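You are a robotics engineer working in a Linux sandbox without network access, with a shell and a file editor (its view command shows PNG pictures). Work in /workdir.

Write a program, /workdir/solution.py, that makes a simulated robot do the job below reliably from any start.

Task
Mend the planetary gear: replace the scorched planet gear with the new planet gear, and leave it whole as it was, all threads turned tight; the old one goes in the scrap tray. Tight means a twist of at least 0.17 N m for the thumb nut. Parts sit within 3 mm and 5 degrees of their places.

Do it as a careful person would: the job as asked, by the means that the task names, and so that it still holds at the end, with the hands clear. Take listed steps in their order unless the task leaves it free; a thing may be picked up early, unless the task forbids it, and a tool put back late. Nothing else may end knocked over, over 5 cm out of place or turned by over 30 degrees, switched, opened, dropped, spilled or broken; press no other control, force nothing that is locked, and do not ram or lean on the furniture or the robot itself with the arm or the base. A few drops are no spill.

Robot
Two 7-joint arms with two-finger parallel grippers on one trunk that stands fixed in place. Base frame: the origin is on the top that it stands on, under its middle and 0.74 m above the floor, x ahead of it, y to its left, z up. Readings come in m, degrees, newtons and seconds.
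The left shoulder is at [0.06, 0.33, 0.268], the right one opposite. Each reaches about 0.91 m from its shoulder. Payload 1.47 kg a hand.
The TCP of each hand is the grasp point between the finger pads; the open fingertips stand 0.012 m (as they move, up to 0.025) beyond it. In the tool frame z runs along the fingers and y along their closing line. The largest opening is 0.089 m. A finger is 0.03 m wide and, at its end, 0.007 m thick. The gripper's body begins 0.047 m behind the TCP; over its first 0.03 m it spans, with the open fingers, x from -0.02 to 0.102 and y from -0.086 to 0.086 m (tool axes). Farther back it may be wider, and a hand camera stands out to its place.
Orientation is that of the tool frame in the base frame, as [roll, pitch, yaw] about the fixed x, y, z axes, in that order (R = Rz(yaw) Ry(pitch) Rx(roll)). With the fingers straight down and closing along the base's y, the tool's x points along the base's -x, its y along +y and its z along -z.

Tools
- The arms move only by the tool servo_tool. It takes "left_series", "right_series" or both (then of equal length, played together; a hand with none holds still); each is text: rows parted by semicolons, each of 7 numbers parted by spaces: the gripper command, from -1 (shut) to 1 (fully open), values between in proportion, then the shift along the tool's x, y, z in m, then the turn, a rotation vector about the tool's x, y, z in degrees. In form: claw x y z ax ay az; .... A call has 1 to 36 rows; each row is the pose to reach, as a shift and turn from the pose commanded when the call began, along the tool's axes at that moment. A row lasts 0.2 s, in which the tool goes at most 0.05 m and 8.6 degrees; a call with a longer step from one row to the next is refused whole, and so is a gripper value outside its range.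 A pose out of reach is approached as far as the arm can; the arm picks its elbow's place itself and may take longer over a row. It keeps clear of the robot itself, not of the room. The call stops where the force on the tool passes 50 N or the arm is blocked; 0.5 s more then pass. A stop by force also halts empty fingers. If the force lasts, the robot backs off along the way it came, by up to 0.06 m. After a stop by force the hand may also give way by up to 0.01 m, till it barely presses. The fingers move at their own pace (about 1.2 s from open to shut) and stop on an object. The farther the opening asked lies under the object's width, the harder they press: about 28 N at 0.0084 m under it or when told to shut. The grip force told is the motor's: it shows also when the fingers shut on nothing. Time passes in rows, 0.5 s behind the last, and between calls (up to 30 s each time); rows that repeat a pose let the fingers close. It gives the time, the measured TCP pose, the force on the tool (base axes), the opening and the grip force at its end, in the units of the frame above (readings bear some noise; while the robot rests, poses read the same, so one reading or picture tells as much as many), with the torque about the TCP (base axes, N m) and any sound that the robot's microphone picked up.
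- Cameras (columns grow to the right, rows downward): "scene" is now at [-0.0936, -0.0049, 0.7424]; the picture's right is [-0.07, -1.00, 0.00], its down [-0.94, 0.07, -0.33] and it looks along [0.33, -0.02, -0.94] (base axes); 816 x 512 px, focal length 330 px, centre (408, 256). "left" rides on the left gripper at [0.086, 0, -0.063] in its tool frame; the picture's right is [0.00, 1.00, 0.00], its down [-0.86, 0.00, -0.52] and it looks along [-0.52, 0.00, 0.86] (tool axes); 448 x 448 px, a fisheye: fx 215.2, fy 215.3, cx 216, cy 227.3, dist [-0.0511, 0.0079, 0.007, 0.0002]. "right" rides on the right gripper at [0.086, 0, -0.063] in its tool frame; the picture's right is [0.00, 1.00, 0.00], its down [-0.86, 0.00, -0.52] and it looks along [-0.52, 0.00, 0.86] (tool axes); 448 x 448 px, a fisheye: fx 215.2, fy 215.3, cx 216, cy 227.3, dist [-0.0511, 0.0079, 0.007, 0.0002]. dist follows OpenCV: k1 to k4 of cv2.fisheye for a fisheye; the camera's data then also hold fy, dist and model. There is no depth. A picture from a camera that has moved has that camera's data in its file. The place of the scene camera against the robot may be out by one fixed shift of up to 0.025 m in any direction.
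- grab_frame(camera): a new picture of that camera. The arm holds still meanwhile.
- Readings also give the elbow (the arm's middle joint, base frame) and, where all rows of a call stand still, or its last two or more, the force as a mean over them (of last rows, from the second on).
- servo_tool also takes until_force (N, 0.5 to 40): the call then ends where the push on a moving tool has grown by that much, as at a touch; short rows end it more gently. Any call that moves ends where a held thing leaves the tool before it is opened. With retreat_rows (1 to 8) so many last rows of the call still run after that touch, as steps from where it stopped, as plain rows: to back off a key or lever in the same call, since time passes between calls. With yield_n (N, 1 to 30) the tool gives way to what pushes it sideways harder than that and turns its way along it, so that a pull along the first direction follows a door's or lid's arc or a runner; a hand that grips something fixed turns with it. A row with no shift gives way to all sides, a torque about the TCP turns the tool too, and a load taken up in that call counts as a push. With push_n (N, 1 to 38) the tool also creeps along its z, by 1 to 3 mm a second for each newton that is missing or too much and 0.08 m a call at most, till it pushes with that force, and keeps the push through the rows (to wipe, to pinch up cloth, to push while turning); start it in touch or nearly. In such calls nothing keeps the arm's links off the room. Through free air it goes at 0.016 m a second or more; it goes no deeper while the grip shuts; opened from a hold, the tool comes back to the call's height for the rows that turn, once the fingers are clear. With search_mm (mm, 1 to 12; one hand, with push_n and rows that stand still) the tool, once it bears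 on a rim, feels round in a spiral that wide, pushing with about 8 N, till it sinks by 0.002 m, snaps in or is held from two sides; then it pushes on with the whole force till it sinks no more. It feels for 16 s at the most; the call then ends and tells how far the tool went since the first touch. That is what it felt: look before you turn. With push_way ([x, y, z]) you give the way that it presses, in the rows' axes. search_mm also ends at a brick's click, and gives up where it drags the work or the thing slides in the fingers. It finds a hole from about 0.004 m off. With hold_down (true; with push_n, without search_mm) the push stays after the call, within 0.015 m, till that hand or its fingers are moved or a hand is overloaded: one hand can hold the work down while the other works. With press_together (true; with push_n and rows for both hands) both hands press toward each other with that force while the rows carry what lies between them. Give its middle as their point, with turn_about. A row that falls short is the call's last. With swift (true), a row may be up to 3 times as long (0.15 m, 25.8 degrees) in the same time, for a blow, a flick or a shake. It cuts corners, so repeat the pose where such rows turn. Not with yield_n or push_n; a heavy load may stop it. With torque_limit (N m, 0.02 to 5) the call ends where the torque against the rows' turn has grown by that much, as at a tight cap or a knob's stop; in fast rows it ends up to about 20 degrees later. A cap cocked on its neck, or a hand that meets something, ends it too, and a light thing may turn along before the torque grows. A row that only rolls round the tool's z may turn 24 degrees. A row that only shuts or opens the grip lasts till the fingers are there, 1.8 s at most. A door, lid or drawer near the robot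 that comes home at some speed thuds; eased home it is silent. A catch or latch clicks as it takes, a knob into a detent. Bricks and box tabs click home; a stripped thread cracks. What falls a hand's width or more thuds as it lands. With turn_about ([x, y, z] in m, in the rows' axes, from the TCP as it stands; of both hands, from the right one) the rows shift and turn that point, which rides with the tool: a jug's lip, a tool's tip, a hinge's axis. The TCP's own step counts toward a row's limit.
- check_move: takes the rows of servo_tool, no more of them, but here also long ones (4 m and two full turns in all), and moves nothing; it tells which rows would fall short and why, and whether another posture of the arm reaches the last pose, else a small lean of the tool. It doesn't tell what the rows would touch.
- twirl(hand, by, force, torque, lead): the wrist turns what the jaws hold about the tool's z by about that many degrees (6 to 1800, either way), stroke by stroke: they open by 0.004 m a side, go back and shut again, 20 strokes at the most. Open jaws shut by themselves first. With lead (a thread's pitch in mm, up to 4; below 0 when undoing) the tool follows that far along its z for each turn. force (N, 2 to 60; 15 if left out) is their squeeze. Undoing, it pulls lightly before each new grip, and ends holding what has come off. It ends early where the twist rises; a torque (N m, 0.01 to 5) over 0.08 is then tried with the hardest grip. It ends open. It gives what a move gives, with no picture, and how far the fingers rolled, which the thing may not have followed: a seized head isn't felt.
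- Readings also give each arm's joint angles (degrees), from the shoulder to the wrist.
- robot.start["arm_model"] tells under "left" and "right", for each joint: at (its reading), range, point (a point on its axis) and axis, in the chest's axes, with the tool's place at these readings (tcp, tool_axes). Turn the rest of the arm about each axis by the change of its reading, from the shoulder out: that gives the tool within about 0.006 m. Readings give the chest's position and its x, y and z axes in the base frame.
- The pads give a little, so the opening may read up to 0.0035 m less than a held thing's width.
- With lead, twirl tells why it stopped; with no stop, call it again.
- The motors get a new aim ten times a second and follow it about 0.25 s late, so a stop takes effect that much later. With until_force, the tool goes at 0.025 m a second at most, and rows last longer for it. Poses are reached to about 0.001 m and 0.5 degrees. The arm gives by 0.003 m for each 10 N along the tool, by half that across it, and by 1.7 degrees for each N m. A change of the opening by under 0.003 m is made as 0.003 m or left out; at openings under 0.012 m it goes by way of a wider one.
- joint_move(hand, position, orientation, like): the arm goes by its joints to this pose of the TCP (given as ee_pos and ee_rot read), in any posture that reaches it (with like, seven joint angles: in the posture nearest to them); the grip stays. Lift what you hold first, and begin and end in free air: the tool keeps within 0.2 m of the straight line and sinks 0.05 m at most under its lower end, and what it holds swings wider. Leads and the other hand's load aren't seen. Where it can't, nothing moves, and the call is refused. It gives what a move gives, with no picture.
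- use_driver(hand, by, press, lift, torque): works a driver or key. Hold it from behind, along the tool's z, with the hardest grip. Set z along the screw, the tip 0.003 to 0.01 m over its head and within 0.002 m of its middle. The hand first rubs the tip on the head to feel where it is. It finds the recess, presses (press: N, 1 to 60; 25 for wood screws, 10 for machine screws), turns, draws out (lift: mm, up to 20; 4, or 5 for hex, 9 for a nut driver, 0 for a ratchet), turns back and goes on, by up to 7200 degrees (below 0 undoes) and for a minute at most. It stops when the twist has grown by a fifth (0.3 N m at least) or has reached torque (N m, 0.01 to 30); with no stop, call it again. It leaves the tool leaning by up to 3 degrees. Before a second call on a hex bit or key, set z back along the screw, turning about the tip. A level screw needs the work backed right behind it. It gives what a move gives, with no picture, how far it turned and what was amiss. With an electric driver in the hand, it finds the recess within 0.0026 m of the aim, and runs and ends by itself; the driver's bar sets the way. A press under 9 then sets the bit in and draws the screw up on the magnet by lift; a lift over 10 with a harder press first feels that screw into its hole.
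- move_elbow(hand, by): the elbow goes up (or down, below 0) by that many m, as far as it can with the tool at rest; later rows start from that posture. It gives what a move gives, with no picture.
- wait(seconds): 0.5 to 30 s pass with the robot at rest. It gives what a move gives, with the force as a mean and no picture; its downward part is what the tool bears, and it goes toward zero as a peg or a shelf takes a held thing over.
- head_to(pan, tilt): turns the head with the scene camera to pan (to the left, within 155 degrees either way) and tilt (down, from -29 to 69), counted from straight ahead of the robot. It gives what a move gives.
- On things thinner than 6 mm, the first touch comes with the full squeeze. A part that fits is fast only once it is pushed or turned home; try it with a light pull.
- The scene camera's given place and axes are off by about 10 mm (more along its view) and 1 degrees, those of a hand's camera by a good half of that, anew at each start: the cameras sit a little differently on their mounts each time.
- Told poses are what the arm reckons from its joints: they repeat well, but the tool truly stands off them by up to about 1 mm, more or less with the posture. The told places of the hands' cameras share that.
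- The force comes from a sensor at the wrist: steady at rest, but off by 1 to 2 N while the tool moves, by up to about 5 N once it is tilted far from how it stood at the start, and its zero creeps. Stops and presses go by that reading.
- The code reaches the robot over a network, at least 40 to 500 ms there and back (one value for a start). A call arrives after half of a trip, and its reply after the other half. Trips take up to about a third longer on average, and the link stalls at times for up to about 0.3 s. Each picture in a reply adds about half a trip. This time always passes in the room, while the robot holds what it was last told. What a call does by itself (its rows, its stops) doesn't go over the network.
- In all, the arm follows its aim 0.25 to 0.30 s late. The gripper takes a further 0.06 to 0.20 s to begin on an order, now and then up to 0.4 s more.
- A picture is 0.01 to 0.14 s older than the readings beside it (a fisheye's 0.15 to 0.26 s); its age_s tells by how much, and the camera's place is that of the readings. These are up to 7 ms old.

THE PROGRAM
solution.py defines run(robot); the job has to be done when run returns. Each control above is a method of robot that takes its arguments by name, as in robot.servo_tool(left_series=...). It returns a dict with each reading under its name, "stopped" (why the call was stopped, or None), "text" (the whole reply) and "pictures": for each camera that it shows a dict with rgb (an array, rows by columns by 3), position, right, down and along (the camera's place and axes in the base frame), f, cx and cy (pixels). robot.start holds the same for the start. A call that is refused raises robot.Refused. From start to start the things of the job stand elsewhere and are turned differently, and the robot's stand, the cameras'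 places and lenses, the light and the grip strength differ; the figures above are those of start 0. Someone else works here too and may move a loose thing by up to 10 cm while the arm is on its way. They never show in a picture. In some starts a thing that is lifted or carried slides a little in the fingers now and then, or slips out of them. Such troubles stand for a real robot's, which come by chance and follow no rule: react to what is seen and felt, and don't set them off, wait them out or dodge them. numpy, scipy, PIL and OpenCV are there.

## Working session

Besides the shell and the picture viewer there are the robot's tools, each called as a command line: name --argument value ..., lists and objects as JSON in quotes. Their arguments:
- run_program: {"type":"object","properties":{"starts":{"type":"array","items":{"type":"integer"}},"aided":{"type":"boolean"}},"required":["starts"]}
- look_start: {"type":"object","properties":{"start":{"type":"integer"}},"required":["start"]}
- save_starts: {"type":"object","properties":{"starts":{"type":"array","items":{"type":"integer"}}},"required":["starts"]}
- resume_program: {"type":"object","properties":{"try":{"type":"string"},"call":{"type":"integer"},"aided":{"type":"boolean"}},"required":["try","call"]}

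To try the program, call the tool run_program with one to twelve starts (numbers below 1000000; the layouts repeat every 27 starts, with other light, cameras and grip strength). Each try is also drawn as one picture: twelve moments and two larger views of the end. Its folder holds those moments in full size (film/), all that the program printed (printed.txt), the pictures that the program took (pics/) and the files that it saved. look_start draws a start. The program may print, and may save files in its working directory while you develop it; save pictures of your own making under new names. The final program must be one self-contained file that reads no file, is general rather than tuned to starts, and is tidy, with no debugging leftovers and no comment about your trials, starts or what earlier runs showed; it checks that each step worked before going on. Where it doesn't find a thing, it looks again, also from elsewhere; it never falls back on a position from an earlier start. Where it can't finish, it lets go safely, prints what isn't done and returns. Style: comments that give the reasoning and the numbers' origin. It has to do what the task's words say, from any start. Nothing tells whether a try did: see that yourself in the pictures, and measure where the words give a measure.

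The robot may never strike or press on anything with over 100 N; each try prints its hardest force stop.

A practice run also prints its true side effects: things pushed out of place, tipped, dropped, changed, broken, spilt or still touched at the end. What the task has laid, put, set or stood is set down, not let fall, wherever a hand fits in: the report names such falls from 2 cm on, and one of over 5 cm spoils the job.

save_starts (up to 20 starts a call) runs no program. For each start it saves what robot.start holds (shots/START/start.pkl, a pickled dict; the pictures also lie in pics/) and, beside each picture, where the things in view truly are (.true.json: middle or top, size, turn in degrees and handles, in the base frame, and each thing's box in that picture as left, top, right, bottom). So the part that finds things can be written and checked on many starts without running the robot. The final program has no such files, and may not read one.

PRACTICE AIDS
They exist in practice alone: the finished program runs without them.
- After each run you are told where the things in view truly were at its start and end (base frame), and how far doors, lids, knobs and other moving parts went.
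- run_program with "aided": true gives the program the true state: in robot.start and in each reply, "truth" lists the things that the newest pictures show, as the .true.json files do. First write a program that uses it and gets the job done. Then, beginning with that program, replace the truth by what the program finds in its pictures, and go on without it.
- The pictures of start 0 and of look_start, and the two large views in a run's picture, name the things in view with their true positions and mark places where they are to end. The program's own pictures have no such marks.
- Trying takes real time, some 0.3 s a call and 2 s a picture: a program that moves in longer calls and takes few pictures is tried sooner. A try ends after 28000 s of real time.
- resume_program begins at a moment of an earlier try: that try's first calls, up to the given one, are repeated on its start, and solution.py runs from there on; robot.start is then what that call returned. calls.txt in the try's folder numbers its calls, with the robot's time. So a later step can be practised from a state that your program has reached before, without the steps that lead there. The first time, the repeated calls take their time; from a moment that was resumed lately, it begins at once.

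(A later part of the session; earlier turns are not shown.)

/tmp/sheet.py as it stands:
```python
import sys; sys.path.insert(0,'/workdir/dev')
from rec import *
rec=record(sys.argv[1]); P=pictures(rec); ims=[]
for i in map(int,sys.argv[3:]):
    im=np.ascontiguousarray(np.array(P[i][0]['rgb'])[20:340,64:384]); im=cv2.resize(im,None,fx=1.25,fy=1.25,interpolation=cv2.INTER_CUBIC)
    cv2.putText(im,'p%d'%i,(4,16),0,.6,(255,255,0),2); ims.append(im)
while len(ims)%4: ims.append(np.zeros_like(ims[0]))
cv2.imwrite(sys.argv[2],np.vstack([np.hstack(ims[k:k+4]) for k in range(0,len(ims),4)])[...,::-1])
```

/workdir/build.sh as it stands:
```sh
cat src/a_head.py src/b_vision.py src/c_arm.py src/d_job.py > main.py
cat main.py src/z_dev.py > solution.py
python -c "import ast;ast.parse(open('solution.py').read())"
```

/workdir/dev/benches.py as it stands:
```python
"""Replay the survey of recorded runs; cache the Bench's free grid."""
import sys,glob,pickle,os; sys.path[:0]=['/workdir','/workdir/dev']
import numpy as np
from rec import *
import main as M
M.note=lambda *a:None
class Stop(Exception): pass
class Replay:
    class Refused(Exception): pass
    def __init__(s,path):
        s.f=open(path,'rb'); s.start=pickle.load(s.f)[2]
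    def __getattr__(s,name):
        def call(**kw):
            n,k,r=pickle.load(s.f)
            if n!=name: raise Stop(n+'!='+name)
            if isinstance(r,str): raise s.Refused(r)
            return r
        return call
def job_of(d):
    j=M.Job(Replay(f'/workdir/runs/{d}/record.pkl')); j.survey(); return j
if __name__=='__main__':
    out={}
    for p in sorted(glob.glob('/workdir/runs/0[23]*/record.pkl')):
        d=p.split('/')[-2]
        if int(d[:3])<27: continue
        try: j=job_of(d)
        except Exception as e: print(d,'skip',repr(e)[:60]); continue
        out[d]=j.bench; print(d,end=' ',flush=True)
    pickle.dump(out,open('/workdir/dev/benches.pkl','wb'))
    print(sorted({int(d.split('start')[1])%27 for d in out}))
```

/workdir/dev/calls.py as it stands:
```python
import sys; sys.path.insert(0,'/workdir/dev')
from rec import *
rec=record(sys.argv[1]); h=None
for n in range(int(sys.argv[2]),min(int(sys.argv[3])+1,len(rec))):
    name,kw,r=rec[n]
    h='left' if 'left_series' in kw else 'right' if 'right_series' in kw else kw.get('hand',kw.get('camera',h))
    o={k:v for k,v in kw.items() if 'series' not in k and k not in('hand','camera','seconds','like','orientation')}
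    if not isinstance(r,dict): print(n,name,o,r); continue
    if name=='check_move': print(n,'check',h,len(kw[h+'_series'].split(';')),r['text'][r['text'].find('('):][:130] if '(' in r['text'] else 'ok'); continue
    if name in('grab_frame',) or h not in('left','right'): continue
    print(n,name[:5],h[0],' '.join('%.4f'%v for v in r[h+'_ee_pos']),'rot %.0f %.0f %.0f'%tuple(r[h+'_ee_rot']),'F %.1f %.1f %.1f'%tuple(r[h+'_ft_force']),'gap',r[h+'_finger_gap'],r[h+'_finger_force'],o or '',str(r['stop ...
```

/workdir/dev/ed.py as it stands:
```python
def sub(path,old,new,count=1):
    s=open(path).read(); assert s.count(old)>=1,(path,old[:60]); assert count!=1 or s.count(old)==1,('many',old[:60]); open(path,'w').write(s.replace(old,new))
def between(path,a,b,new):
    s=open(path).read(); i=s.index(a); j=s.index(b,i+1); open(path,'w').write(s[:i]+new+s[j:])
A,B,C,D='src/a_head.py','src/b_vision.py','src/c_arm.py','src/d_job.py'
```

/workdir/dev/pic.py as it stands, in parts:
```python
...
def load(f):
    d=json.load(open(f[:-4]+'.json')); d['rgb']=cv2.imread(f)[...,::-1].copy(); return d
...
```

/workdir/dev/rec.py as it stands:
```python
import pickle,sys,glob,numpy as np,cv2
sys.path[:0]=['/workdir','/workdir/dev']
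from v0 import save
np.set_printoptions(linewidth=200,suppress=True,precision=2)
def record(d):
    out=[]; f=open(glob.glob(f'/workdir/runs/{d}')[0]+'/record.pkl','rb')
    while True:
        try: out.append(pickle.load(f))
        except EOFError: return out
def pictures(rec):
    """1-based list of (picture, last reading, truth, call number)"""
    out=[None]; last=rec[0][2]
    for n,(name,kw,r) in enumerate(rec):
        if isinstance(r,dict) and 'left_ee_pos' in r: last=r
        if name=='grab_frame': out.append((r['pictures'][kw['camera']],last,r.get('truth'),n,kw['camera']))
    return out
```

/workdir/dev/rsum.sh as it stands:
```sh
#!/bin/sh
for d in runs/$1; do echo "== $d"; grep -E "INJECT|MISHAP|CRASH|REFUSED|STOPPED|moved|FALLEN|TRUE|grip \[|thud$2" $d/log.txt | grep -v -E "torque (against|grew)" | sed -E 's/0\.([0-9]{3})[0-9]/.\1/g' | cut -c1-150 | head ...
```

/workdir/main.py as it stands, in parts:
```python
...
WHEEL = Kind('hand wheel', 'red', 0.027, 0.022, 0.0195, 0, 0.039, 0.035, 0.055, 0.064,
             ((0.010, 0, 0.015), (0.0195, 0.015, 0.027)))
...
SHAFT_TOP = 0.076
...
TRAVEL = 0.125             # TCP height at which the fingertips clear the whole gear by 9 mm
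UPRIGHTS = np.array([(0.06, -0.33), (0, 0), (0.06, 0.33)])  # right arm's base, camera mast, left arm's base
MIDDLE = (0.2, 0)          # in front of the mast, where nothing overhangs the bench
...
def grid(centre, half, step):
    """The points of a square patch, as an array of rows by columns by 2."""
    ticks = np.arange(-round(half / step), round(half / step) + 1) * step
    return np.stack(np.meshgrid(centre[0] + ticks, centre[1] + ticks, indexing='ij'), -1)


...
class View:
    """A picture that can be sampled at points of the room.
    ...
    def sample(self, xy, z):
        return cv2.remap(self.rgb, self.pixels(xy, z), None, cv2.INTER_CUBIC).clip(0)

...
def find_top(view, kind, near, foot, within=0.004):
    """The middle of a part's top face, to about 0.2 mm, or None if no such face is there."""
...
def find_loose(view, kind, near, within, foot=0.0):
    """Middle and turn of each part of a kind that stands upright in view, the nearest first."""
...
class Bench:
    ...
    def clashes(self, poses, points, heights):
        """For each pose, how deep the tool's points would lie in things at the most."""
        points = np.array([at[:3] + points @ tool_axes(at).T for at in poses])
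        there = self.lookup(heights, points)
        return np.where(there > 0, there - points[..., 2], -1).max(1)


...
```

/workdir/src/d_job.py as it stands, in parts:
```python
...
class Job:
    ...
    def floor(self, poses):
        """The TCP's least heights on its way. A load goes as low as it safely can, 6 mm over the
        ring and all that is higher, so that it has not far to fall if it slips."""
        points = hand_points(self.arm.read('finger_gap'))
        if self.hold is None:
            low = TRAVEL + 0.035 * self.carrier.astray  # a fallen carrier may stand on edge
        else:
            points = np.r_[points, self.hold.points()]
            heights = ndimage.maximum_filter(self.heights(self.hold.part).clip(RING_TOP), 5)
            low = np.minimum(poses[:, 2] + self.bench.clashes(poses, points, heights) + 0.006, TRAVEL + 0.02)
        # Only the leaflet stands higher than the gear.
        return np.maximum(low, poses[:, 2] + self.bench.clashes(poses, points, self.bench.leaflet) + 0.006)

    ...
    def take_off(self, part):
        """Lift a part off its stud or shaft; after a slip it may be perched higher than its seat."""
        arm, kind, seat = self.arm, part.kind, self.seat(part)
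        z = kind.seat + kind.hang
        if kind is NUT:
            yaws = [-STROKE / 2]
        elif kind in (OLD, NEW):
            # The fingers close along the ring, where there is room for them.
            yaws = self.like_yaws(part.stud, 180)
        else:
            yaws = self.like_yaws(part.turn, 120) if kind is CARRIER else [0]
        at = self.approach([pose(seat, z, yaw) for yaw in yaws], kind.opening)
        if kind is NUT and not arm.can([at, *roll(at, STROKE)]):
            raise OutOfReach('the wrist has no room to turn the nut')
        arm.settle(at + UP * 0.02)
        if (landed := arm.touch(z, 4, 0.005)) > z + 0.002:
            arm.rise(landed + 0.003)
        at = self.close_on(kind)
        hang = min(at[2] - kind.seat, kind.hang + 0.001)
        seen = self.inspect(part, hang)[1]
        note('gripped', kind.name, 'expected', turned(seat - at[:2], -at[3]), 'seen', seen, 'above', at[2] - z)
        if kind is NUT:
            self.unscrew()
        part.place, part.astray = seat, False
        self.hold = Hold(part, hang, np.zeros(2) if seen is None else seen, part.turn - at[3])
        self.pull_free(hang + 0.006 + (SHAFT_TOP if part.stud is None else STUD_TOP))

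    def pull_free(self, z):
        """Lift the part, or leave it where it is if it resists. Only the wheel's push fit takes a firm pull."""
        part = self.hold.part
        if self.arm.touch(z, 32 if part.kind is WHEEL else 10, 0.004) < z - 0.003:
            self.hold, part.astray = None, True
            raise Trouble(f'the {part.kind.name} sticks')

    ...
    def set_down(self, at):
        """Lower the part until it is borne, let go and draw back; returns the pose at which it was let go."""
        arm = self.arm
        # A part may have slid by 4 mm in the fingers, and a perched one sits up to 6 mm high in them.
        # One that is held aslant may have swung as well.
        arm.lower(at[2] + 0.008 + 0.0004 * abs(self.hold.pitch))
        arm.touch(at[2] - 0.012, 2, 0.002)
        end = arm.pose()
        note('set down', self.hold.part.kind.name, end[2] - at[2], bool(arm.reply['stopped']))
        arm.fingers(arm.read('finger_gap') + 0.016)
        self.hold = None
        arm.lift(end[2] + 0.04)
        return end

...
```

```bash
cd /workdir && grep -n -E "c(19[5-9]|20[0-9]|21[0-2]) " runs/043_start3/log.txt | cut -c1-170; python dev/calls.py 043_start3 196 214; python /tmp/sheet.py 043_start3 /tmp/s3.png 24 25 26 27
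```

```text
125: 459s c195 p24 margin shape thumb nut [0.90 0.88] @park
126: 459s c195 p24 margin bore 0.9674 thumb nut @park
127: 459s c195 p24 margin circle -0.1391 0.1357 thumb nut @park
128: 459s c195 p24 parked ([0.2854 -0.1104], 0.0000) [0.2855 -0.1102] 71.7000
129: 474s c203 p24 margin gap 0.0000 carrier @take_off
130: 475s c205 p25 margin bore 0.0962 carrier @take_off
131: 475s c205 p25 gripped carrier expected [-0.0002 0.0001] seen None above -0.0000
132: 480s c208 p25 STOPPED servo_tool stopped in row 4 (right hand): the force on the tool passed its limit at 65 N (the readings are from after the stop); the commanded 
133: 480s c208 p25 MISHAP carrier Astray('the fingers are empty')
196 check right 12 ok
197 servo r 0.1442 -0.0349 0.1248 rot 180 -0 -60 F 0.4 0.5 -0.3 gap 0.0388 0.1  
198 servo r 0.1449 -0.0346 0.0922 rot 180 -0 -60 F 0.5 0.5 -0.1 gap 0.0388 0.1  
199 servo r 0.1447 -0.0341 0.0918 rot 180 -0 -60 F 0.3 0.5 -0.1 gap 0.0388 0.0  
200 servo r 0.1446 -0.0342 0.0918 rot 180 -0 -60 F 0.2 0.5 -0.1 gap 0.0388 0.0  
201 servo r 0.1445 -0.0349 0.0925 rot 180 -0 -60 F 0.4 0.6 -0.2 gap 0.0388 0.1  
202 servo r 0.1448 -0.0347 0.0721 rot 180 -0 -60 F 0.4 0.5 -0.1 gap 0.0388 0.0 {'until_force': 4} 
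203 servo r 0.1447 -0.0347 0.0720 rot 180 -0 -60 F 0.6 0.5 -0.1 gap 0.03 27.7  
204 wait r 0.1447 -0.0347 0.0720 rot 180 -0 -60 F 0.4 0.3 -0.1 gap 0.03 27.5  
206 servo r 0.1443 -0.0348 0.1152 rot 180 -0 -60 F 0.4 0.7 -1.0 gap 0.03 27.9 {'until_force': 10} 
207 check right 15 ok
208 servo r 0.1488 -0.0264 0.1146 rot 176 -1 -51 F 1.1 1.6 -0.9 gap 0.0 22.7  in row 4 (right hand): the force on the tool passed its limit 
209 servo r 0.1485 -0.0265 0.1135 rot 177 -1 -50 F 0.4 0.6 -0.1 gap 0.04 0.1  
210 servo r 0.1482 -0.0271 0.1245 rot 177 -1 -50 F 0.5 0.4 -0.3 gap 0.04 0.1  
211 servo r 0.1479 -0.0267 0.1247 rot -180 0 -50 F 0.5 0.5 -0.1 gap 0.04 0.0  
212 check right 6 ok
213 servo r 0.1489 -0.0264 0.1601 rot -180 0 -80 F 0.2 0.6 0.1 gap 0.0888 0.1  
214 wait r 0.1490 -0.0265 0.1602 rot -180 0 -80 F 0.4 0.6 0.0 gap 0.0888 0.1  
```

View /tmp/s3.png

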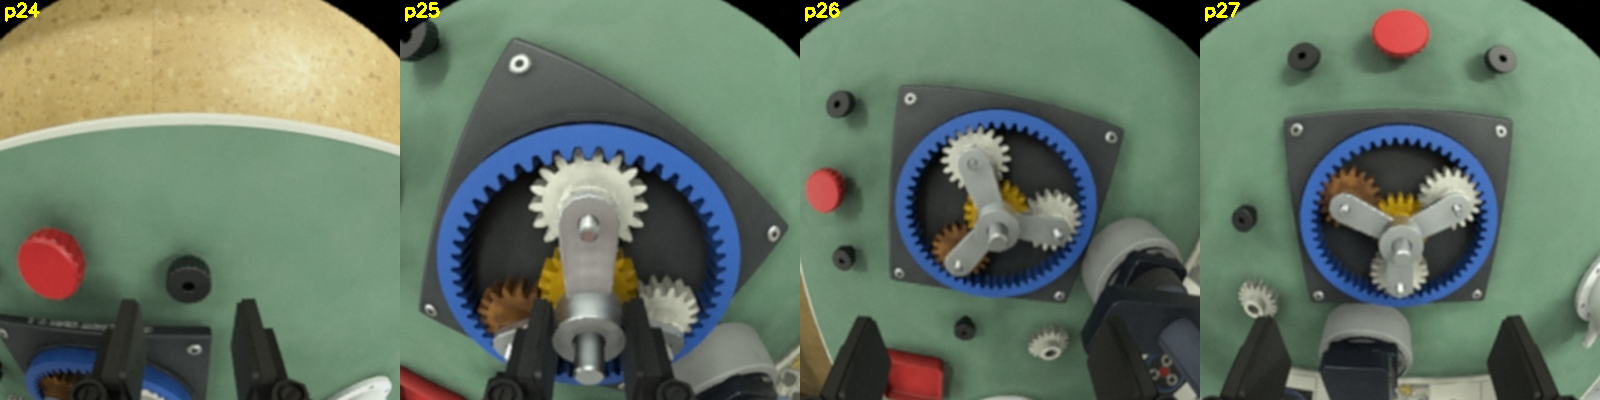

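```bash
cd /workdir && grep -h "set down" runs/0[34]*_start*/log.txt | awk '{v=$(NF-1)*1000; n=$6" "$7; sub(/ -?[0-9.]+$/,"",n); if (v>1.2) print n, v}' | sort | awk '{k=$1; a[k]=a[k]" "$NF} END{for(k in a) print k, a[k]}'; grep -h "set down" runs/0[34]*_start*/log.txt | wc -l; grep -c "" /dev/null; grep -H "passed its limit" runs/0[234]*_start*/log.txt | cut -c1-140; python - <<'E'
import sys; sys.path.insert(0,'/workdir/dev')
from rec import *
r=record('043_start3')
print(r[208][1]); print(r[208][2]['text'][:900])
E
```

```text
new  1.3 1.3 1.3 1.4 1.4 1.5 1.5 1.5 1.5 1.6 1.6 1.7 1.7 1.7 1.7 1.8 1.8 1.8 1.8 2 2 2 2 2.1 2.1 2.1 2.1 2.2 2.2 2.2 2.2 2.2 2.2 2.2 2.2 2.2 2.4 2.4 2.4 2.4 2.6 2.8 2.9 3 3.2 3.2 3.6 3.9 3.9 4 4 4 4.2 4.3 4.3 5.3 5.7 5.9 6 6.9 8.5
hand  5.7
scorched  3.6
thumb  1.3 1.3 2.3 5.8
carrier  1.3 1.4 1.5 1.7 1.7 1.9 2.2 2.3 3.5 3.7 3.8 3.8 3.9 4.3 4.4 4.4 4.4
575
0
runs/020_start20/log.txt: 943s c612 p91 STOPPED servo_tool stopped in row 1 (left hand): the force on the tool passed its limit at 50 N (the
runs/020_start4/log.txt: 483s c299 p42 STOPPED servo_tool stopped in row 3 (left hand): the force on the tool passed its limit at 50 N (the 
runs/020_start4/log.txt: 484s c301 p42 STOPPED servo_tool stopped in row 3 (left hand): the force on the tool passed its limit at 51 N (the 
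runs/020_start4/log.txt: 484s c301 p42 TROUBLE thumb nut stopped in row 3 (left hand): the force on the tool passed its limit at 51 N (the r
runs/021_start10/log.txt: 413s c180 p23 STOPPED servo_tool stopped in row 3 (right hand): the force on the tool passed its limit at 50 N (th
runs/021_start10/log.txt: 413s c180 p23 MISHAP thumb nut Trouble('stopped in row 3 (right hand): the force on the tool passed its limit at 5
runs/021_start10/log.txt: 415s c182 p23 STOPPED servo_tool stopped in row 5 (right hand): the force on the tool passed its limit at 67 N (th
runs/021_start10/log.txt: 415s c182 p23 MISHAP thumb nut Trouble('stopped in row 5 (right hand): the force on the tool passed its limit at 6
runs/021_start10/log.txt: 417s c184 p23 STOPPED servo_tool stopped in row 4 (right hand): the force on the tool passed its limit at 57 N (th
runs/024_start5/log.txt: 441s c183 p22 STOPPED servo_tool stopped in row 6 (right hand): the force on the tool passed its limit at 50 N (the
runs/038_start65/log.txt: 937s c485 p50 STOPPED servo_tool stopped in row 4 (left hand): the force on the tool passed its limit at 54 N (the
runs/038_start65/log.txt: 937s c485 p50 MISHAP thumb nut Trouble('stopped in row 4 (left hand): the force on the tool passed its limit at 54
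runs/039_start70/log.txt: 454s c189 p22 STOPPED servo_tool stopped in row 3 (left hand): the force on the tool passed its limit at 50 N (the
runs/039_start70/log.txt: 454s c189 p22 MISHAP thumb nut Trouble('stopped in row 3 (left hand): the force on the tool passed its limit at 50
runs/043_start3/log.txt: 480s c208 p25 STOPPED servo_tool stopped in row 4 (right hand): the force on the tool passed its limit at 65 N (the
{'right_series': '-1.00000 -0.00513 -0.01225 -0.00001 0.00870 0.00003 -4.27357; -1.00000 -0.01027 -0.02449 -0.00001 0.01707 -0.00025 -8.54713; -1.00000 -0.01540 -0.03674 -0.00002 0.02509 -0.00083 -12.82070; -1.00000 -0.02054 -0.04899 -0.00003 0.03275 -0.00169 -17.09426; -1.00000 -0.02567 -0.06123 -0.00004 0.04004 -0.00283 -21.36783; -1.00000 -0.03080 -0.07348 -0.00005 0.04695 -0.00424 -25.64140; -1.00000 -0.03596 -0.08575 0.02240 0.05345 -0.00589 -29.91496; -1.00000 -0.04110 -0.09800 0.02239 0.05955 -0.00778 -34.18853; -1.00000 -0.04623 -0.11025 0.02237 0.06523 -0.00990 -38.46210; -1.00000 -0.05138 -0.12251 0.03786 0.07047 -0.01223 -42.73567; -1.00000 -0.05652 -0.13477 0.04580 0.07526 -0.01476 -47.00923; -1.00000 -0.06166 -0.14701 0.04579 0.07959 -0.01747 -51.28280; -1.00000 -0.06679 -0.15926 0.04577 0.08345 -0.02036 -55.55637; -1.00000 -0.07192 -0.17151 0.04576 0.08682 -0.02340 -59.82994'}
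t: 480.5
left_ee_pos: [0.2109, 0.89, 0.3798]
left_ee_rot: [180.0, 0.0, -75.3]
left_ft_force: [0.5, 0.2, -0.3]
left_torque: [-0.02, 0.07, 0.02]
left_finger_gap: 0.0888
left_finger_force: 0.0
left_joint angles: [-97.9, 29.0, 38.3, 57.8, -17.7, 98.3, -141.2]
left_elbow: [0.0682, 0.5109, 0.504]
right_ee_pos: [0.1488, -0.0264, 0.1146]
right_ee_rot: [176.2, -1.2, -50.6]
right_ft_force: [1.1, 1.6, -0.9]
right_torque: [-0.2, 0.11, 0.01]
right_finger_gap: 0.0
right_finger_force: 22.7
right_joint angles: [69.0, -16.6, 4.2, 153.6, 3.1, 46.8, 121.4]
right_elbow: [0.0439, -0.36, 0.5639]
right joints allow a turn about the tool's z of: [60.0, -350.0]
chest position: [-0.0, -0.0001, 0.268]
chest axes: [[1.0, 0.0001, 0.0], [-0.0001, 1.0, -0.0001], [0.0, 0.0001, 1.0]]
head pan, tilt: [0.0, 68.8]
stops so far: 1, the hardest at 65 N
stopped in row 4 (right hand): the force on the tool passed its limit at 
```

```bash
cd /workdir && cat > /tmp/e.py <<'E'
import sys; sys.path.insert(0,'dev')
from ed import *
sub(A,"""UPRIGHTS = np.array(""","""HEADROOM = 0.010           # under a load, which may slide down by 6 mm in the fingers
UPRIGHTS = np.array(""")
sub(D,'''        """The TCP's least heights on its way. A load goes as low as it safely can, 6 mm over the
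        ring and all that is higher, so that it has not far to fall if it slips."""''','''        """The TCP's least heights on its way. A load goes as low as it safely can, just over the
        ring and all that is higher, so that it has not far to fall if it slips."""''')
sub(D,"self.bench.clashes(poses, points, heights) + 0.006, TRAVEL + 0.02)","self.bench.clashes(poses, points, heights) + HEADROOM, TRAVEL + 0.02)")
sub(D,"self.pull_free(hang + 0.006 + (SHAFT_TOP","self.pull_free(hang + HEADROOM + (SHAFT_TOP")
sub(D,"        # A part may have slid by 4 mm in the fingers, and a perched one sits up to 6 mm high in them.\n","        # A part may have slid down by 6 mm in the fingers, and a perched one sits as much too high in them.\n")
E
python /tmp/e.py && sh build.sh && grep -n "0.006" src/d_job.py | cut -c1-150
```

```text
60:        if held > 0.006 and not wider.any() and at[2] + (hand @ tool[2]).min() > 0.002:
188:        posts = [(self.arm.centre, 0.008, SHAFT_TOP)] + [(self.seat(nut), 0.006, STUD_TOP) for nut in self.nuts]
215:        return np.maximum(low, poses[:, 2] + self.bench.clashes(poses, points, self.bench.leaflet) + 0.006)
327:        self.bench.mark(part.place, kind.radius + 0.006, True)
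459:        if length(middle[:2] - self.seat(part)) < 0.012 and middle[2] < kind.seat + kind.height / 2 + 0.006:
474:        if landed > at[2] + 0.006:
497:        cost[(spare < 0.006) | (leeway < 0) | (xy[..., 0] < 0.05)] = np.inf
726:        self.probe(yaw, SHAFT_TOP, SHAFT_TOP - 0.006, 3)
```

run_program --starts '[95,96,98,99,100,101,102,104,105,106]'

```text
start 95: the program ran to its end; ended at 1311 s after 599 calls; force stops 0; side effects: none; picture: runs/044_start95/film.png
truly, at the start (base frame, m): ring gear middle [0.145, 0.065, 0.022], turned -180.0 degrees; planet gear middle [0.1, 0.065, 0.026], turned -170.0 degrees; planet gear middle [0.168, 0.026, 0.026], turned -50.0 degrees; planet gear middle [0.283, 0.182, 0.012], turned -72.0 degrees; sun gear middle [0.145, 0.065, 0.045], turned -180.0 degrees; planet carrier middle [0.134, 0.065, 0.049], turned 90.0 degrees; thumb nut middle [0.1, 0.065, 0.056], turned 90.0 degrees; thumb nut middle [0.167, 0.026, 0.056], turned 90.0 degrees; thumb nut middle [0.168, 0.104, 0.056], turned 90.0 degrees; hand wheel middle [0.145, 0.065, 0.078], turned -180.0 degrees; scorched planet gear middle [0.167, 0.104, 0.026], turned 70.0 degrees; scrap top [0.22, 0.34, 0.004], turned 90.0 degrees; scrap tray middle [0.22, 0.34, 0.012], turned 90.0 degrees
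truly, at the end (base frame, m): ring gear middle [0.145, 0.065, 0.022], turned -180.0 degrees; planet gear middle [0.1, 0.065, 0.026], turned -170.0 degrees; planet gear middle [0.168, 0.026, 0.026], turned -50.0 degrees; planet gear middle [0.167, 0.104, 0.026], turned -10.0 degrees; sun gear middle [0.145, 0.065, 0.045], turned -180.0 degrees; planet carrier middle [0.134, 0.065, 0.049], turned 90.0 degrees; thumb nut middle [0.1, 0.065, 0.056], turned -147.0 degrees; thumb nut middle [0.167, 0.026, 0.056], turned -99.0 degrees; thumb nut middle [0.167, 0.104, 0.056], turned 80.0 degrees; hand wheel middle [0.145, 0.065, 0.078], turned 171.0 degrees; scorched planet gear middle [0.22, 0.34, 0.016], turned 12.0 degrees; scrap top [0.22, 0.34, 0.004], turned 90.0 degrees; robot chassis middle [0.152, -0.895, 0.03], turned 90.0 degrees; vacuum gauge middle [0.09, 0.91, 0.018], turned 90.0 degrees; gripper plate middle [0.185, 0.84, 0.024], turned 94.0 degrees; wheel middle [0.206, -0.76, 0.025], turned 180.0 degrees
The planetary gear is mended. Thumb nuts: 0.27 N m, 0.29 N m, 0.29 N m

start 96: the program ran to its end; ended at 1058 s after 544 calls; force stops 0; side effects: none; picture: runs/044_start96/film.png
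truly, at the start (base frame, m): ring gear middle [0.155, 0.035, 0.022], turned 0.0 degrees; planet gear middle [0.2, 0.035, 0.026], turned 10.0 degrees; planet gear middle [0.132, 0.074, 0.026], turned 130.0 degrees; planet gear middle [0.156, -0.159, 0.012], turned 120.0 degrees; sun gear middle [0.155, 0.035, 0.045], turned 0.0 degrees; planet carrier middle [0.166, 0.035, 0.049], turned -90.0 degrees; thumb nut middle [0.2, 0.035, 0.056], turned -90.0 degrees; thumb nut middle [0.133, 0.074, 0.056], turned -90.0 degrees; thumb nut middle [0.132, -0.004, 0.056], turned -90.0 degrees; hand wheel middle [0.155, 0.035, 0.078], turned 0.0 degrees; scorched planet gear middle [0.133, -0.004, 0.026], turned -110.0 degrees; scrap top [0.019, -0.173, 0.004], turned 44.0 degrees; leaflet middle [0.449, 0.026, 0.133], turned -90.0 degrees
truly, at the end (base frame, m): ring gear middle [0.155, 0.035, 0.022], turned 0.0 degrees; planet gear middle [0.2, 0.035, 0.026], turned 9.0 degrees; planet gear middle [0.133, 0.074, 0.026], turned 130.0 degrees; planet gear middle [0.133, -0.004, 0.026], turned 171.0 degrees; sun gear middle [0.155, 0.035, 0.045], turned 1.0 degrees; planet carrier middle [0.166, 0.035, 0.049], turned -90.0 degrees; thumb nut middle [0.2, 0.035, 0.056], turned 10.0 degrees; thumb nut middle [0.133, 0.074, 0.056], turned 30.0 degrees; thumb nut middle [0.133, -0.004, 0.056], turned 53.0 degrees; hand wheel middle [0.155, 0.035, 0.078], turned 0.0 degrees; scorched planet gear middle [0.02, -0.171, 0.016], turned -170.0 degrees; scrap top [0.019, -0.173, 0.004], turned 44.0 degrees; leaflet middle [0.419, -0.935, 0.133], turned -90.0 degrees; vacuum gauge middle [0.21, -0.81, 0.018], turned -90.0 degrees; gauge stand middle [0.21, -0.81, 0.005], turned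 -90.0 degrees; leaflet middle [0.449, 0.995, 0.133], turned -90.0 degrees
The planetary gear is mended. Thumb nuts: 0.27 N m, 0.30 N m, 0.32 N m

start 98: the program ran to its end; ended at 1039 s after 525 calls; force stops 0; side effects: none; picture: runs/044_start98/film.png
truly, at the start (base frame, m): ring gear middle [0.155, 0.035, 0.022], turned 0.0 degrees; planet gear middle [0.2, 0.035, 0.026], turned 10.0 degrees; planet gear middle [0.133, 0.074, 0.026], turned 130.0 degrees; planet gear middle [0.149, -0.116, 0.012], turned 21.0 degrees; sun gear middle [0.155, 0.035, 0.045], turned 0.0 degrees; planet carrier middle [0.166, 0.035, 0.049], turned -90.0 degrees; thumb nut middle [0.2, 0.035, 0.056], turned -90.0 degrees; thumb nut middle [0.133, 0.074, 0.056], turned -90.0 degrees; thumb nut middle [0.132, -0.004, 0.056], turned -90.0 degrees; hand wheel middle [0.155, 0.035, 0.078], turned 0.0 degrees; scorched planet gear middle [0.132, -0.004, 0.026], turned -110.0 degrees; scrap top [0.042, -0.148, 0.004], turned 97.0 degrees; leaflet middle [0.445, 0.158, 0.133], turned -71.0 degrees
truly, at the end (base frame, m): ring gear middle [0.155, 0.035, 0.022], turned 0.0 degrees; planet gear middle [0.2, 0.035, 0.026], turned 10.0 degrees; planet gear middle [0.132, 0.074, 0.026], turned 130.0 degrees; planet gear middle [0.133, -0.004, 0.026], turned 90.0 degrees; sun gear middle [0.155, 0.035, 0.045], turned 0.0 degrees; planet carrier middle [0.166, 0.035, 0.049], turned -90.0 degrees; thumb nut middle [0.2, 0.035, 0.056], turned 98.0 degrees; thumb nut middle [0.133, 0.074, 0.056], turned 5.0 degrees; thumb nut middle [0.132, -0.004, 0.056], turned 10.0 degrees; hand wheel middle [0.155, 0.035, 0.078], turned 0.0 degrees; scorched planet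 gear middle [0.039, -0.149, 0.016], turned -169.0 degrees; scrap top [0.042, -0.148, 0.004], turned 97.0 degrees; leaflet middle [0.418, -0.935, 0.133], turned -90.0 degrees; vacuum gauge middle [0.21, -0.81, 0.018], turned -90.0 degrees; spacer middle [0.105, 0.79, 0.027], turned -90.0 degrees; gauge stand middle [0.21, -0.81, 0.005], turned -90.0 degrees
The planetary gear is mended. Thumb nuts: 0.32 N m, 0.34 N m, 0.30 N m

start 99: the program ran to its end; ended at 1186 s after 561 calls; force stops 0; side effects: none; picture: runs/044_start99/film.png
truly, at the start (base frame, m): ring gear middle [0.145, -0.035, 0.022], turned -180.0 degrees; planet gear middle [0.1, -0.035, 0.026], turned -170.0 degrees; planet gear middle [0.168, -0.074, 0.026], turned -50.0 degrees; planet gear middle [0.116, 0.167, 0.012], turned 130.0 degrees; sun gear middle [0.145, -0.035, 0.045], turned -180.0 degrees; planet carrier middle [0.134, -0.035, 0.049], turned 90.0 degrees; thumb nut middle [0.1, -0.035, 0.056], turned 90.0 degrees; thumb nut middle [0.167, -0.074, 0.056], turned 90.0 degrees; thumb nut middle [0.168, 0.004, 0.056], turned 90.0 degrees; hand wheel middle [0.145, -0.035, 0.078], turned -180.0 degrees; scorched planet gear middle [0.167, 0.004, 0.026], turned 70.0 degrees; scrap top [0.22, 0.24, 0.004], turned 90.0 degrees; scrap tray middle [0.22, 0.24, 0.012], turned 90.0 degrees
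truly, at the end (base frame, m): ring gear middle [0.145, -0.035, 0.022], turned -180.0 degrees; planet gear middle [0.1, -0.035, 0.026], turned -170.0 degrees; planet gear middle [0.167, -0.074, 0.026], turned -50.0 degrees; planet gear middle [0.167, 0.005, 0.026], turned -170.0 degrees; sun gear middle [0.145, -0.035, 0.045], turned 180.0 degrees; planet carrier middle [0.133, -0.035, 0.049], turned 90.0 degrees; thumb nut middle [0.1, -0.035, 0.056], turned 142.0 degrees; thumb nut middle [0.167, -0.074, 0.056], turned -81.0 degrees; thumb nut middle [0.167, 0.004, 0.056], turned 175.0 degrees; hand wheel middle [0.145, -0.035, 0.078], turned 180.0 degrees; scorched planet gear middle [0.217, 0.241, 0.016], turned 14.0 degrees; scrap top [0.22, 0.24, 0.004], turned 90.0 degrees; wheel middle [0.206, -0.86, 0.025], turned 180.0 degrees; spacer middle [0.195, -0.79, 0.027], turned 90.0 degrees; wheel chock middle [0.205, -0.86, 0.004], turned 90.0 degrees; gear motor middle [0.285, -0.857, 0.01], turned -90.0 degrees
The planetary gear is mended. Thumb nuts: 0.28 N m, 0.27 N m, 0.28 N m

start 100: the program ran to its end; ended at 1256 s after 554 calls; force stops 0; side effects: none; picture: runs/044_start100/film.png
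truly, at the start (base frame, m): ring gear middle [0.155, 0.035, 0.022], turned 0.0 degrees; planet gear middle [0.2, 0.035, 0.026], turned 10.0 degrees; planet gear middle [0.133, 0.074, 0.026], turned 130.0 degrees; planet gear middle [0.221, -0.125, 0.012], turned -88.0 degrees; sun gear middle [0.155, 0.035, 0.045], turned 0.0 degrees; planet carrier middle [0.166, 0.035, 0.049], turned -90.0 degrees; thumb nut middle [0.2, 0.035, 0.056], turned -90.0 degrees; thumb nut middle [0.133, 0.074, 0.056], turned -90.0 degrees; thumb nut middle [0.132, -0.004, 0.056], turned -90.0 degrees; hand wheel middle [0.155, 0.035, 0.078], turned 0.0 degrees; scorched planet gear middle [0.132, -0.004, 0.026], turned -110.0 degrees; scrap top [0.04, -0.17, 0.004], turned -65.0 degrees; leaflet middle [0.454, 0.001, 0.133], turned -104.0 degrees
truly, at the end (base frame, m): ring gear middle [0.155, 0.035, 0.022], turned 0.0 degrees; planet gear middle [0.2, 0.035, 0.026], turned 10.0 degrees; planet gear middle [0.133, 0.074, 0.026], turned 130.0 degrees; planet gear middle [0.133, -0.004, 0.026], turned -29.0 degrees; sun gear middle [0.155, 0.035, 0.045], turned 0.0 degrees; planet carrier middle [0.166, 0.035, 0.049], turned -90.0 degrees; thumb nut middle [0.2, 0.035, 0.056], turned 13.0 degrees; thumb nut middle [0.133, 0.074, 0.056], turned -13.0 degrees; thumb nut middle [0.132, -0.004, 0.056], turned 9.0 degrees; hand wheel middle [0.155, 0.035, 0.078], turned 8.0 degrees; scorched planet gear middle [0.037, -0.169, 0.016], turned -166.0 degrees; scrap top [0.04, -0.17, 0.004], turned -65.0 degrees; leaflet middle [0.418, -0.935, 0.133], turned -90.0 degrees; vacuum gauge middle [0.21, -0.81, 0.018], turned -90.0 degrees; wheel middle [0.095, 0.86, 0.025], turned 0.0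 degrees; gauge stand middle [0.21, -0.81, 0.005], turned -90.0 degrees
The planetary gear is mended. Thumb nuts: 0.31 N m, 0.27 N m, 0.28 N m

start 101: the program ran to its end; ended at 1192 s after 588 calls; force stops 0; side effects: none; picture: runs/044_start101/film.png
truly, at the start (base frame, m): ring gear middle [0.155, 0.035, 0.022], turned 0.0 degrees; planet gear middle [0.2, 0.035, 0.026], turned 10.0 degrees; planet gear middle [0.133, 0.074, 0.026], turned 130.0 degrees; planet gear middle [0.141, -0.095, 0.012], turned 67.0 degrees; sun gear middle [0.155, 0.035, 0.045], turned 0.0 degrees; planet carrier middle [0.166, 0.035, 0.049], turned -90.0 degrees; thumb nut middle [0.2, 0.035, 0.056], turned -90.0 degrees; thumb nut middle [0.133, 0.074, 0.056], turned -90.0 degrees; thumb nut middle [0.132, -0.004, 0.056], turned -90.0 degrees; hand wheel middle [0.155, 0.035, 0.078], turned 0.0 degrees; scorched planet gear middle [0.132, -0.004, 0.026], turned -110.0 degrees; scrap top [0.012, -0.157, 0.004], turned -68.0 degrees; leaflet middle [0.489, 0.1, 0.133], turned -96.0 degrees
truly, at the end (base frame, m): ring gear middle [0.155, 0.035, 0.022], turned 0.0 degrees; planet gear middle [0.2, 0.035, 0.026], turned 10.0 degrees; planet gear middle [0.133, 0.074, 0.026], turned 129.0 degrees; planet gear middle [0.132, -0.004, 0.026], turned 130.0 degrees; sun gear middle [0.155, 0.035, 0.045], turned 0.0 degrees; planet carrier middle [0.167, 0.034, 0.049], turned -90.0 degrees; thumb nut middle [0.2, 0.035, 0.056], turned 7.0 degrees; thumb nut middle [0.133, 0.074, 0.056], turned 55.0 degrees; thumb nut middle [0.132, -0.004, 0.056], turned -84.0 degrees; hand wheel middle [0.155, 0.035, 0.078], turned 0.0 degrees; scorched planet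 gear middle [0.011, -0.157, 0.016], turned -170.0 degrees; scrap top [0.012, -0.157, 0.004], turned -68.0 degrees; leaflet middle [0.418, -0.935, 0.133], turned -90.0 degrees; vacuum gauge middle [0.21, -0.81, 0.018], turned -90.0 degrees; brass thumb nut middle [0.18, 0.865, 0.007], turned -90.0 degrees; wheel middle [0.095, 0.86, 0.025], turned 0.0 degrees
The planetary gear is mended. Thumb nuts: 0.32 N m, 0.32 N m, 0.30 N m

start 102: the program ran to its end; ended at 1263 s after 575 calls; force stops 0; side effects: none; picture: runs/044_start102/film.png
truly, at the start (base frame, m): ring gear middle [0.155, 0.035, 0.022], turned 0.0 degrees; planet gear middle [0.2, 0.035, 0.026], turned 10.0 degrees; planet gear middle [0.133, 0.074, 0.026], turned 130.0 degrees; planet gear middle [0.044, -0.095, 0.012], turned 85.0 degrees; sun gear middle [0.155, 0.035, 0.045], turned 0.0 degrees; planet carrier middle [0.166, 0.035, 0.049], turned -90.0 degrees; thumb nut middle [0.2, 0.035, 0.056], turned -90.0 degrees; thumb nut middle [0.133, 0.074, 0.056], turned -90.0 degrees; thumb nut middle [0.132, -0.004, 0.056], turned -90.0 degrees; hand wheel middle [0.155, 0.035, 0.078], turned 0.0 degrees; scorched planet gear middle [0.132, -0.004, 0.026], turned -110.0 degrees; scrap top [0.109, -0.209, 0.004], turned -167.0 degrees; leaflet middle [0.439, -0.03, 0.133], turned -84.0 degrees; scrap tray middle [0.109, -0.209, 0.012], turned -167.0 degrees
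truly, at the end (base frame, m): ring gear middle [0.155, 0.035, 0.022], turned 0.0 degrees; planet gear middle [0.2, 0.035, 0.026], turned 10.0 degrees; planet gear middle [0.133, 0.074, 0.026], turned 130.0 degrees; planet gear middle [0.133, -0.004, 0.026], turned 150.0 degrees; sun gear middle [0.155, 0.035, 0.045], turned 0.0 degrees; planet carrier middle [0.167, 0.035, 0.049], turned -90.0 degrees; thumb nut middle [0.2, 0.035, 0.056], turned 7.0 degrees; thumb nut middle [0.133, 0.074, 0.056], turned 12.0 degrees; thumb nut middle [0.132, -0.004, 0.056], turned 11.0 degrees; hand wheel middle [0.155, 0.035, 0.078], turned 10.0 degrees; scorched planet gear middle [0.107, -0.208, 0.016], turned -148.0 degrees; scrap top [0.109, -0.209, 0.004], turned -167.0 degrees; leaflet middle [0.418, -0.935, 0.133], turned -90.0 degrees; vacuum gauge middle [0.21, -0.81, 0.018], turned -90.0 degrees; brass thumb nut middle [0.18, 0.865, 0.007], turned -90.0 degrees; wheel middle [0.095, 0.86, 0.025], turned 0.0 degrees
The planetary gear is mended. Thumb nuts: 0.32 N m, 0.25 N m, 0.29 N m

start 104: the program ran to its end; ended at 1173 s after 685 calls; force stops 0; side effects: none; picture: runs/044_start104/film.png
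truly, at the start (base frame, m): ring gear middle [0.155, 0.035, 0.022], turned 0.0 degrees; planet gear middle [0.2, 0.035, 0.026], turned 10.0 degrees; planet gear middle [0.132, 0.074, 0.026], turned 130.0 degrees; planet gear middle [0.007, 0.165, 0.012], turned -62.0 degrees; sun gear middle [0.155, 0.035, 0.045], turned 0.0 degrees; planet carrier middle [0.166, 0.035, 0.049], turned -90.0 degrees; thumb nut middle [0.2, 0.035, 0.056], turned -90.0 degrees; thumb nut middle [0.133, 0.074, 0.056], turned -90.0 degrees; thumb nut middle [0.132, -0.004, 0.056], turned -90.0 degrees; hand wheel middle [0.155, 0.035, 0.078], turned 0.0 degrees; scorched planet gear middle [0.133, -0.004, 0.026], turned -110.0 degrees; scrap top [0.15, -0.195, 0.004], turned 81.0 degrees; leaflet middle [0.448, 0.159, 0.133], turned -92.0 degrees; scrap tray middle [0.15, -0.195, 0.012], turned 81.0 degrees
truly, at the end (base frame, m): ring gear middle [0.155, 0.035, 0.022], turned 0.0 degrees; planet gear middle [0.2, 0.035, 0.026], turned 10.0 degrees; planet gear middle [0.133, 0.074, 0.026], turned 129.0 degrees; planet gear middle [0.133, -0.004, 0.026], turned -10.0 degrees; sun gear middle [0.155, 0.035, 0.045], turned 0.0 degrees; planet carrier middle [0.15, 0.044, 0.049], turned 30.0 degrees; thumb nut middle [0.2, 0.035, 0.056], turned 9.0 degrees; thumb nut middle [0.133, 0.074, 0.056], turned 56.0 degrees; thumb nut middle [0.132, -0.004, 0.056], turned -2.0 degrees; hand wheel middle [0.155, 0.035, 0.078], turned 0.0 degrees; scorched planet gear middle [0.163, -0.174, 0.016], turned -169.0 degrees; scrap top [0.15, -0.195, 0.004], turned 81.0 degrees; leaflet middle [0.419, -0.935, 0.133], turned -90.0 degrees; vacuum gauge middle [0.21, -0.81, 0.018], turned -90.0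 degrees; motor driver middle [0.255, 0.855, 0.011], turned -90.0 degrees; brass thumb nut middle [0.18, 0.865, 0.007], turned -90.0 degrees
The planetary gear is mended. Thumb nuts: 0.27 N m, 0.28 N m, 0.28 N m

start 105: the program ran to its end; ended at 1190 s after 575 calls; force stops 0; side effects: none; picture: runs/044_start105/film.png
truly, at the start (base frame, m): ring gear middle [0.145, -0.035, 0.022], turned -180.0 degrees; planet gear middle [0.1, -0.035, 0.026], turned -170.0 degrees; planet gear middle [0.168, -0.074, 0.026], turned -50.0 degrees; planet gear middle [0.309, 0.117, 0.012], turned -142.0 degrees; sun gear middle [0.145, -0.035, 0.045], turned -180.0 degrees; planet carrier middle [0.134, -0.035, 0.049], turned 90.0 degrees; thumb nut middle [0.1, -0.035, 0.056], turned 90.0 degrees; thumb nut middle [0.167, -0.074, 0.056], turned 90.0 degrees; thumb nut middle [0.168, 0.004, 0.056], turned 90.0 degrees; hand wheel middle [0.145, -0.035, 0.078], turned -180.0 degrees; scorched planet gear middle [0.167, 0.004, 0.026], turned 70.0 degrees; scrap top [0.22, 0.24, 0.004], turned 90.0 degrees; scrap tray middle [0.22, 0.24, 0.012], turned 90.0 degrees
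truly, at the end (base frame, m): ring gear middle [0.145, -0.035, 0.022], turned 180.0 degrees; planet gear middle [0.1, -0.035, 0.026], turned -170.0 degrees; planet gear middle [0.167, -0.074, 0.026], turned -51.0 degrees; planet gear middle [0.168, 0.004, 0.026], turned 10.0 degrees; sun gear middle [0.145, -0.035, 0.045], turned 180.0 degrees; planet carrier middle [0.133, -0.035, 0.049], turned 90.0 degrees; thumb nut middle [0.1, -0.035, 0.056], turned 103.0 degrees; thumb nut middle [0.167, -0.074, 0.056], turned -173.0 degrees; thumb nut middle [0.167, 0.004, 0.056], turned -170.0 degrees; hand wheel middle [0.145, -0.035, 0.078], turned 180.0 degrees; scorched planet gear middle [0.217, 0.237, 0.016], turned 11.0 degrees; scrap top [0.22, 0.24, 0.004], turned 90.0 degrees; wheel middle [0.206, -0.86, 0.025], turned 180.0 degrees; spacer middle [0.195, -0.79, 0.027], turned 90.0 degrees; wheel chock middle [0.205, -0.86, 0.004], turned 90.0 degrees; gear motor middle [0.285, -0.857, 0.01], turned -90.0 degrees
The planetary gear is mended. Thumb nuts: 0.28 N m, 0.28 N m, 0.32 N m

start 106: the program ran to its end; ended at 1010 s after 534 calls; force stops 0; side effects: none; picture: runs/044_start106/film.png
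truly, at the start (base frame, m): ring gear middle [0.145, -0.035, 0.022], turned -180.0 degrees; planet gear middle [0.1, -0.035, 0.026], turned -170.0 degrees; planet gear middle [0.168, -0.074, 0.026], turned -50.0 degrees; planet gear middle [0.131, 0.118, 0.012], turned -82.0 degrees; sun gear middle [0.145, -0.035, 0.045], turned -180.0 degrees; planet carrier middle [0.134, -0.035, 0.049], turned 90.0 degrees; thumb nut middle [0.1, -0.035, 0.056], turned 90.0 degrees; thumb nut middle [0.167, -0.074, 0.056], turned 90.0 degrees; thumb nut middle [0.168, 0.004, 0.056], turned 90.0 degrees; hand wheel middle [0.145, -0.035, 0.078], turned -180.0 degrees; scorched planet gear middle [0.167, 0.004, 0.026], turned 70.0 degrees; scrap top [0.22, 0.24, 0.004], turned 90.0 degrees; scrap tray middle [0.22, 0.24, 0.012], turned 90.0 degrees
truly, at the end (base frame, m): ring gear middle [0.145, -0.035, 0.022], turned -180.0 degrees; planet gear middle [0.1, -0.035, 0.026], turned -170.0 degrees; planet gear middle [0.167, -0.074, 0.026], turned -50.0 degrees; planet gear middle [0.167, 0.005, 0.026], turned -30.0 degrees; sun gear middle [0.145, -0.035, 0.045], turned 180.0 degrees; planet carrier middle [0.134, -0.035, 0.049], turned 90.0 degrees; thumb nut middle [0.1, -0.035, 0.056], turned -170.0 degrees; thumb nut middle [0.167, -0.074, 0.056], turned 176.0 degrees; thumb nut middle [0.167, 0.004, 0.056], turned 106.0 degrees; hand wheel middle [0.145, -0.035, 0.078], turned 166.0 degrees; scorched planet gear middle [0.216, 0.241, 0.016], turned 11.0 degrees; scrap top [0.22, 0.24, 0.004], turned 90.0 degrees; wheel middle [0.206, -0.86, 0.025], turned 180.0 degrees; spacer middle [0.195, -0.79, 0.027], turned 90.0 degrees; wheel chock middle [0.205, -0.86,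 0.004], turned 90.0 degrees; gear motor middle [0.285, -0.857, 0.01], turned -90.0 degrees
The planetary gear is mended. Thumb nuts: 0.30 N m, 0.31 N m, 0.31 N m
```

```bash
cd /workdir && sh dev/rsum.sh '044_*' '|EDGE' 14; sed -n 268,281p src/d_job.py; cat dev/wheels.py
```

```text
== runs/044_start100
1180s c512 p60 MISHAP hand wheel Trouble('the hand wheel has slid in the fingers')
== runs/044_start101
 565s c277 p38 MISHAP carrier Astray('the fingers are empty')
 612s c308 p44 FALLEN carrier [.267 .195 .014] [.000 .000 1.0]
 623s c310 p44 grip [.267 .195 .036 -45.0 .000 .000] .032 [.000 .000] .000 .030
== runs/044_start102
1178s c529 p60 MISHAP hand wheel Trouble('the hand wheel has slid in the fingers')
== runs/044_start104
 637s c418 p45 moved carrier [.283 .175] [.295 .230]
== runs/044_start105
 770s c367 p48 MISHAP thumb nut Astray('the fingers are empty')
 808s c395 p54 FALLEN thumb nut [.246 .114 .011] [.000 .000 1.0]
 814s c397 p54 grip [.246 .114 .030 .000 .000 .000] .030 [.000 .000] .000 .022
== runs/044_start106
 479s c244 p33 moved new planet [.131 .117] [.136 .202]
== runs/044_start95
 602s c274 p31 EDGE [.225 .340 .137 .100 -12.0 -0.80]
 605s c276 p31 EDGE [.237 .329 .188 .100 -12.0 -0.60]
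 608s c278 p31 EDGE [.247 .316 .222 -.200 -12.0 -0.70]
 611s c280 p31 EDGE [.256 .302 .251 -.200 -11.9 -0.60]
 614s c282 p31 EDGE [.265 .288 .274 -.200 -12.0 -0.70]
 617s c284 p31 EDGE [.274 .272 .299 -.200 -12.0 -0.70]
 620s c286 p31 EDGE [.282 .256 .322 -.200 -11.9 -0.60]
 624s c288 p31 EDGE [.289 .239 .346 -.300 -11.8 -0.50]
 695s c331 p39 moved carrier [.280 -.095] [.236 -.158]
== runs/044_start96
== runs/044_start98
== runs/044_start99
 625s c301 p44 moved thumb nut [.285 .037] [.247 .083]
        """Bring the open hand 0.04 m over a loose part and measure it there; returns the grip pose."""
        arm, kind, over = self.arm, part.kind, None
        for _ in range(8):
            if over is None:
                self.bench.mark(part.place, kind.radius + 0.003, True)
                poses = [pose(part.place, kind.hang, yaw) for yaw in arm.yaws(part.place)]
                # The wheel is best taken from the side from which the wrist can put it back turned as it was.
                handy = [at for at in self.ranked(poses, part, 0.004)
                         if kind is WHEEL and abs(wrap(at[3] - part.turn)) < 80]
                over = self.approach(handy + self.ranked(poses, part), WIDE)
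            view = arm.look()
            self.bench.renew(view, arm.aim[:2])
            found = self.sight(view, part, 0.13)
            if found is None:
"""Collect (view, near, foot, who) for every wheel sighting of recorded runs."""
import sys,re; sys.path[:0]=['/workdir','/workdir/dev']
from benches import *
from main import *
def other(j,d,P,cam):
    arm=[a for a in j.arms if a.hand==cam][0]
    if arm.centre is None:
        pics=[]
        for pic,last,_,n,c in [p for p in P[1:] if p[4]==cam][:11]:
            arm.reply=last; at=arm.pose(); pics.append(dict(pic,position=at[:3]+tool_axes(at)@arm.lens))
        arm.mount,arm.centre=fit_mount(pics,j.bench.centre); v=View(pics[0],arm.mount); v.learn_mat(arm.centre); arm.mat=v.mat
    return arm
out=[]
for d in sys.argv[1:]:
    d=d.rstrip('/').split('/')[-1]
    try: j=job_of(d)
    except Exception as e: print(d,'skip',e); continue
    P=pictures(record(d)); arm=j.arm; seen=set(); log=open(f'/workdir/runs/{d}/log.txt').read().split('\n')
    for l in log:
        m=re.search(r' p(\d+) margin rim \S+ @(\w+)',l)
        if not m or m[1] in seen or m[2] not in('take_off','pick_up','hover','sits','stand_over','park'): continue
        seen.add(m[1]); pic,last,_,n,cam=P[int(m[1])]
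        if cam!=arm.hand:
            arm=j.arm=other(j,d,P,cam)
        arm.reply=last; at=arm.pose()
        out.append(dict(run=d,p=int(m[1]),who=m[2],pic=dict(pic,position=at[:3]+tool_axes(at)@arm.lens),mount=arm.mount,mat=arm.mat,at=at,centre=arm.centre))
    print(d,len(out),end='; ',flush=True)
pickle.dump(out,open('/tmp/wheels.pkl','wb'))
```

```bash
cd /workdir && python dev/wheels.py runs/044_* 2>&1 | tail -2; cat > /tmp/wh.py <<'E'
import sys,pickle; sys.path[:0]=['/workdir','/workdir/dev']
import main as M; M.note=lambda *a:None
from main import *
W=pickle.load(open('/tmp/wheels.pkl','rb'))
ims=[]
for w in W:
    if w['run'][4:] not in('start95','start106','start100'): continue
    v=View(w['pic'],w['mount'],w['mat']); at=w['at']
    if w['who'] in('take_off','sits'): c=find_top(v,WHEEL,w['centre'],WHEEL.seat); foot=WHEEL.seat
    elif w['who'] in('pick_up','hover'): foot=at[2]-WHEEL.hang; c=find_top(v,WHEEL,at[:2],foot)
    else:
        f=find_loose(v,WHEEL,at[:2],0.05); c=f[0][0] if f else None; foot=0
    if c is None: continue
    im=v.sample(grid(c,0.03,0.00025),foot+WHEEL.height).clip(0,255).astype(np.uint8).copy()
    cv2.putText(im,w['run'][9:]+' '+w['who'],(2,14),0,.5,(255,255,0),1); ims.append(im)
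while len(ims)%7: ims.append(np.zeros_like(ims[0]))
cv2.imwrite('/tmp/wh.png',np.vstack([np.hstack(ims[k:k+7]) for k in range(0,len(ims),7)])[...,::-1])
E
python /tmp/wh.py
```

```text
044_start100 12; 044_start101 19; 044_start102 31; 044_start104 38; 044_start105 45; 044_start106 52; 044_start95 59; 044_start96 66; 044_start98 73; 044_start99 80; 
```

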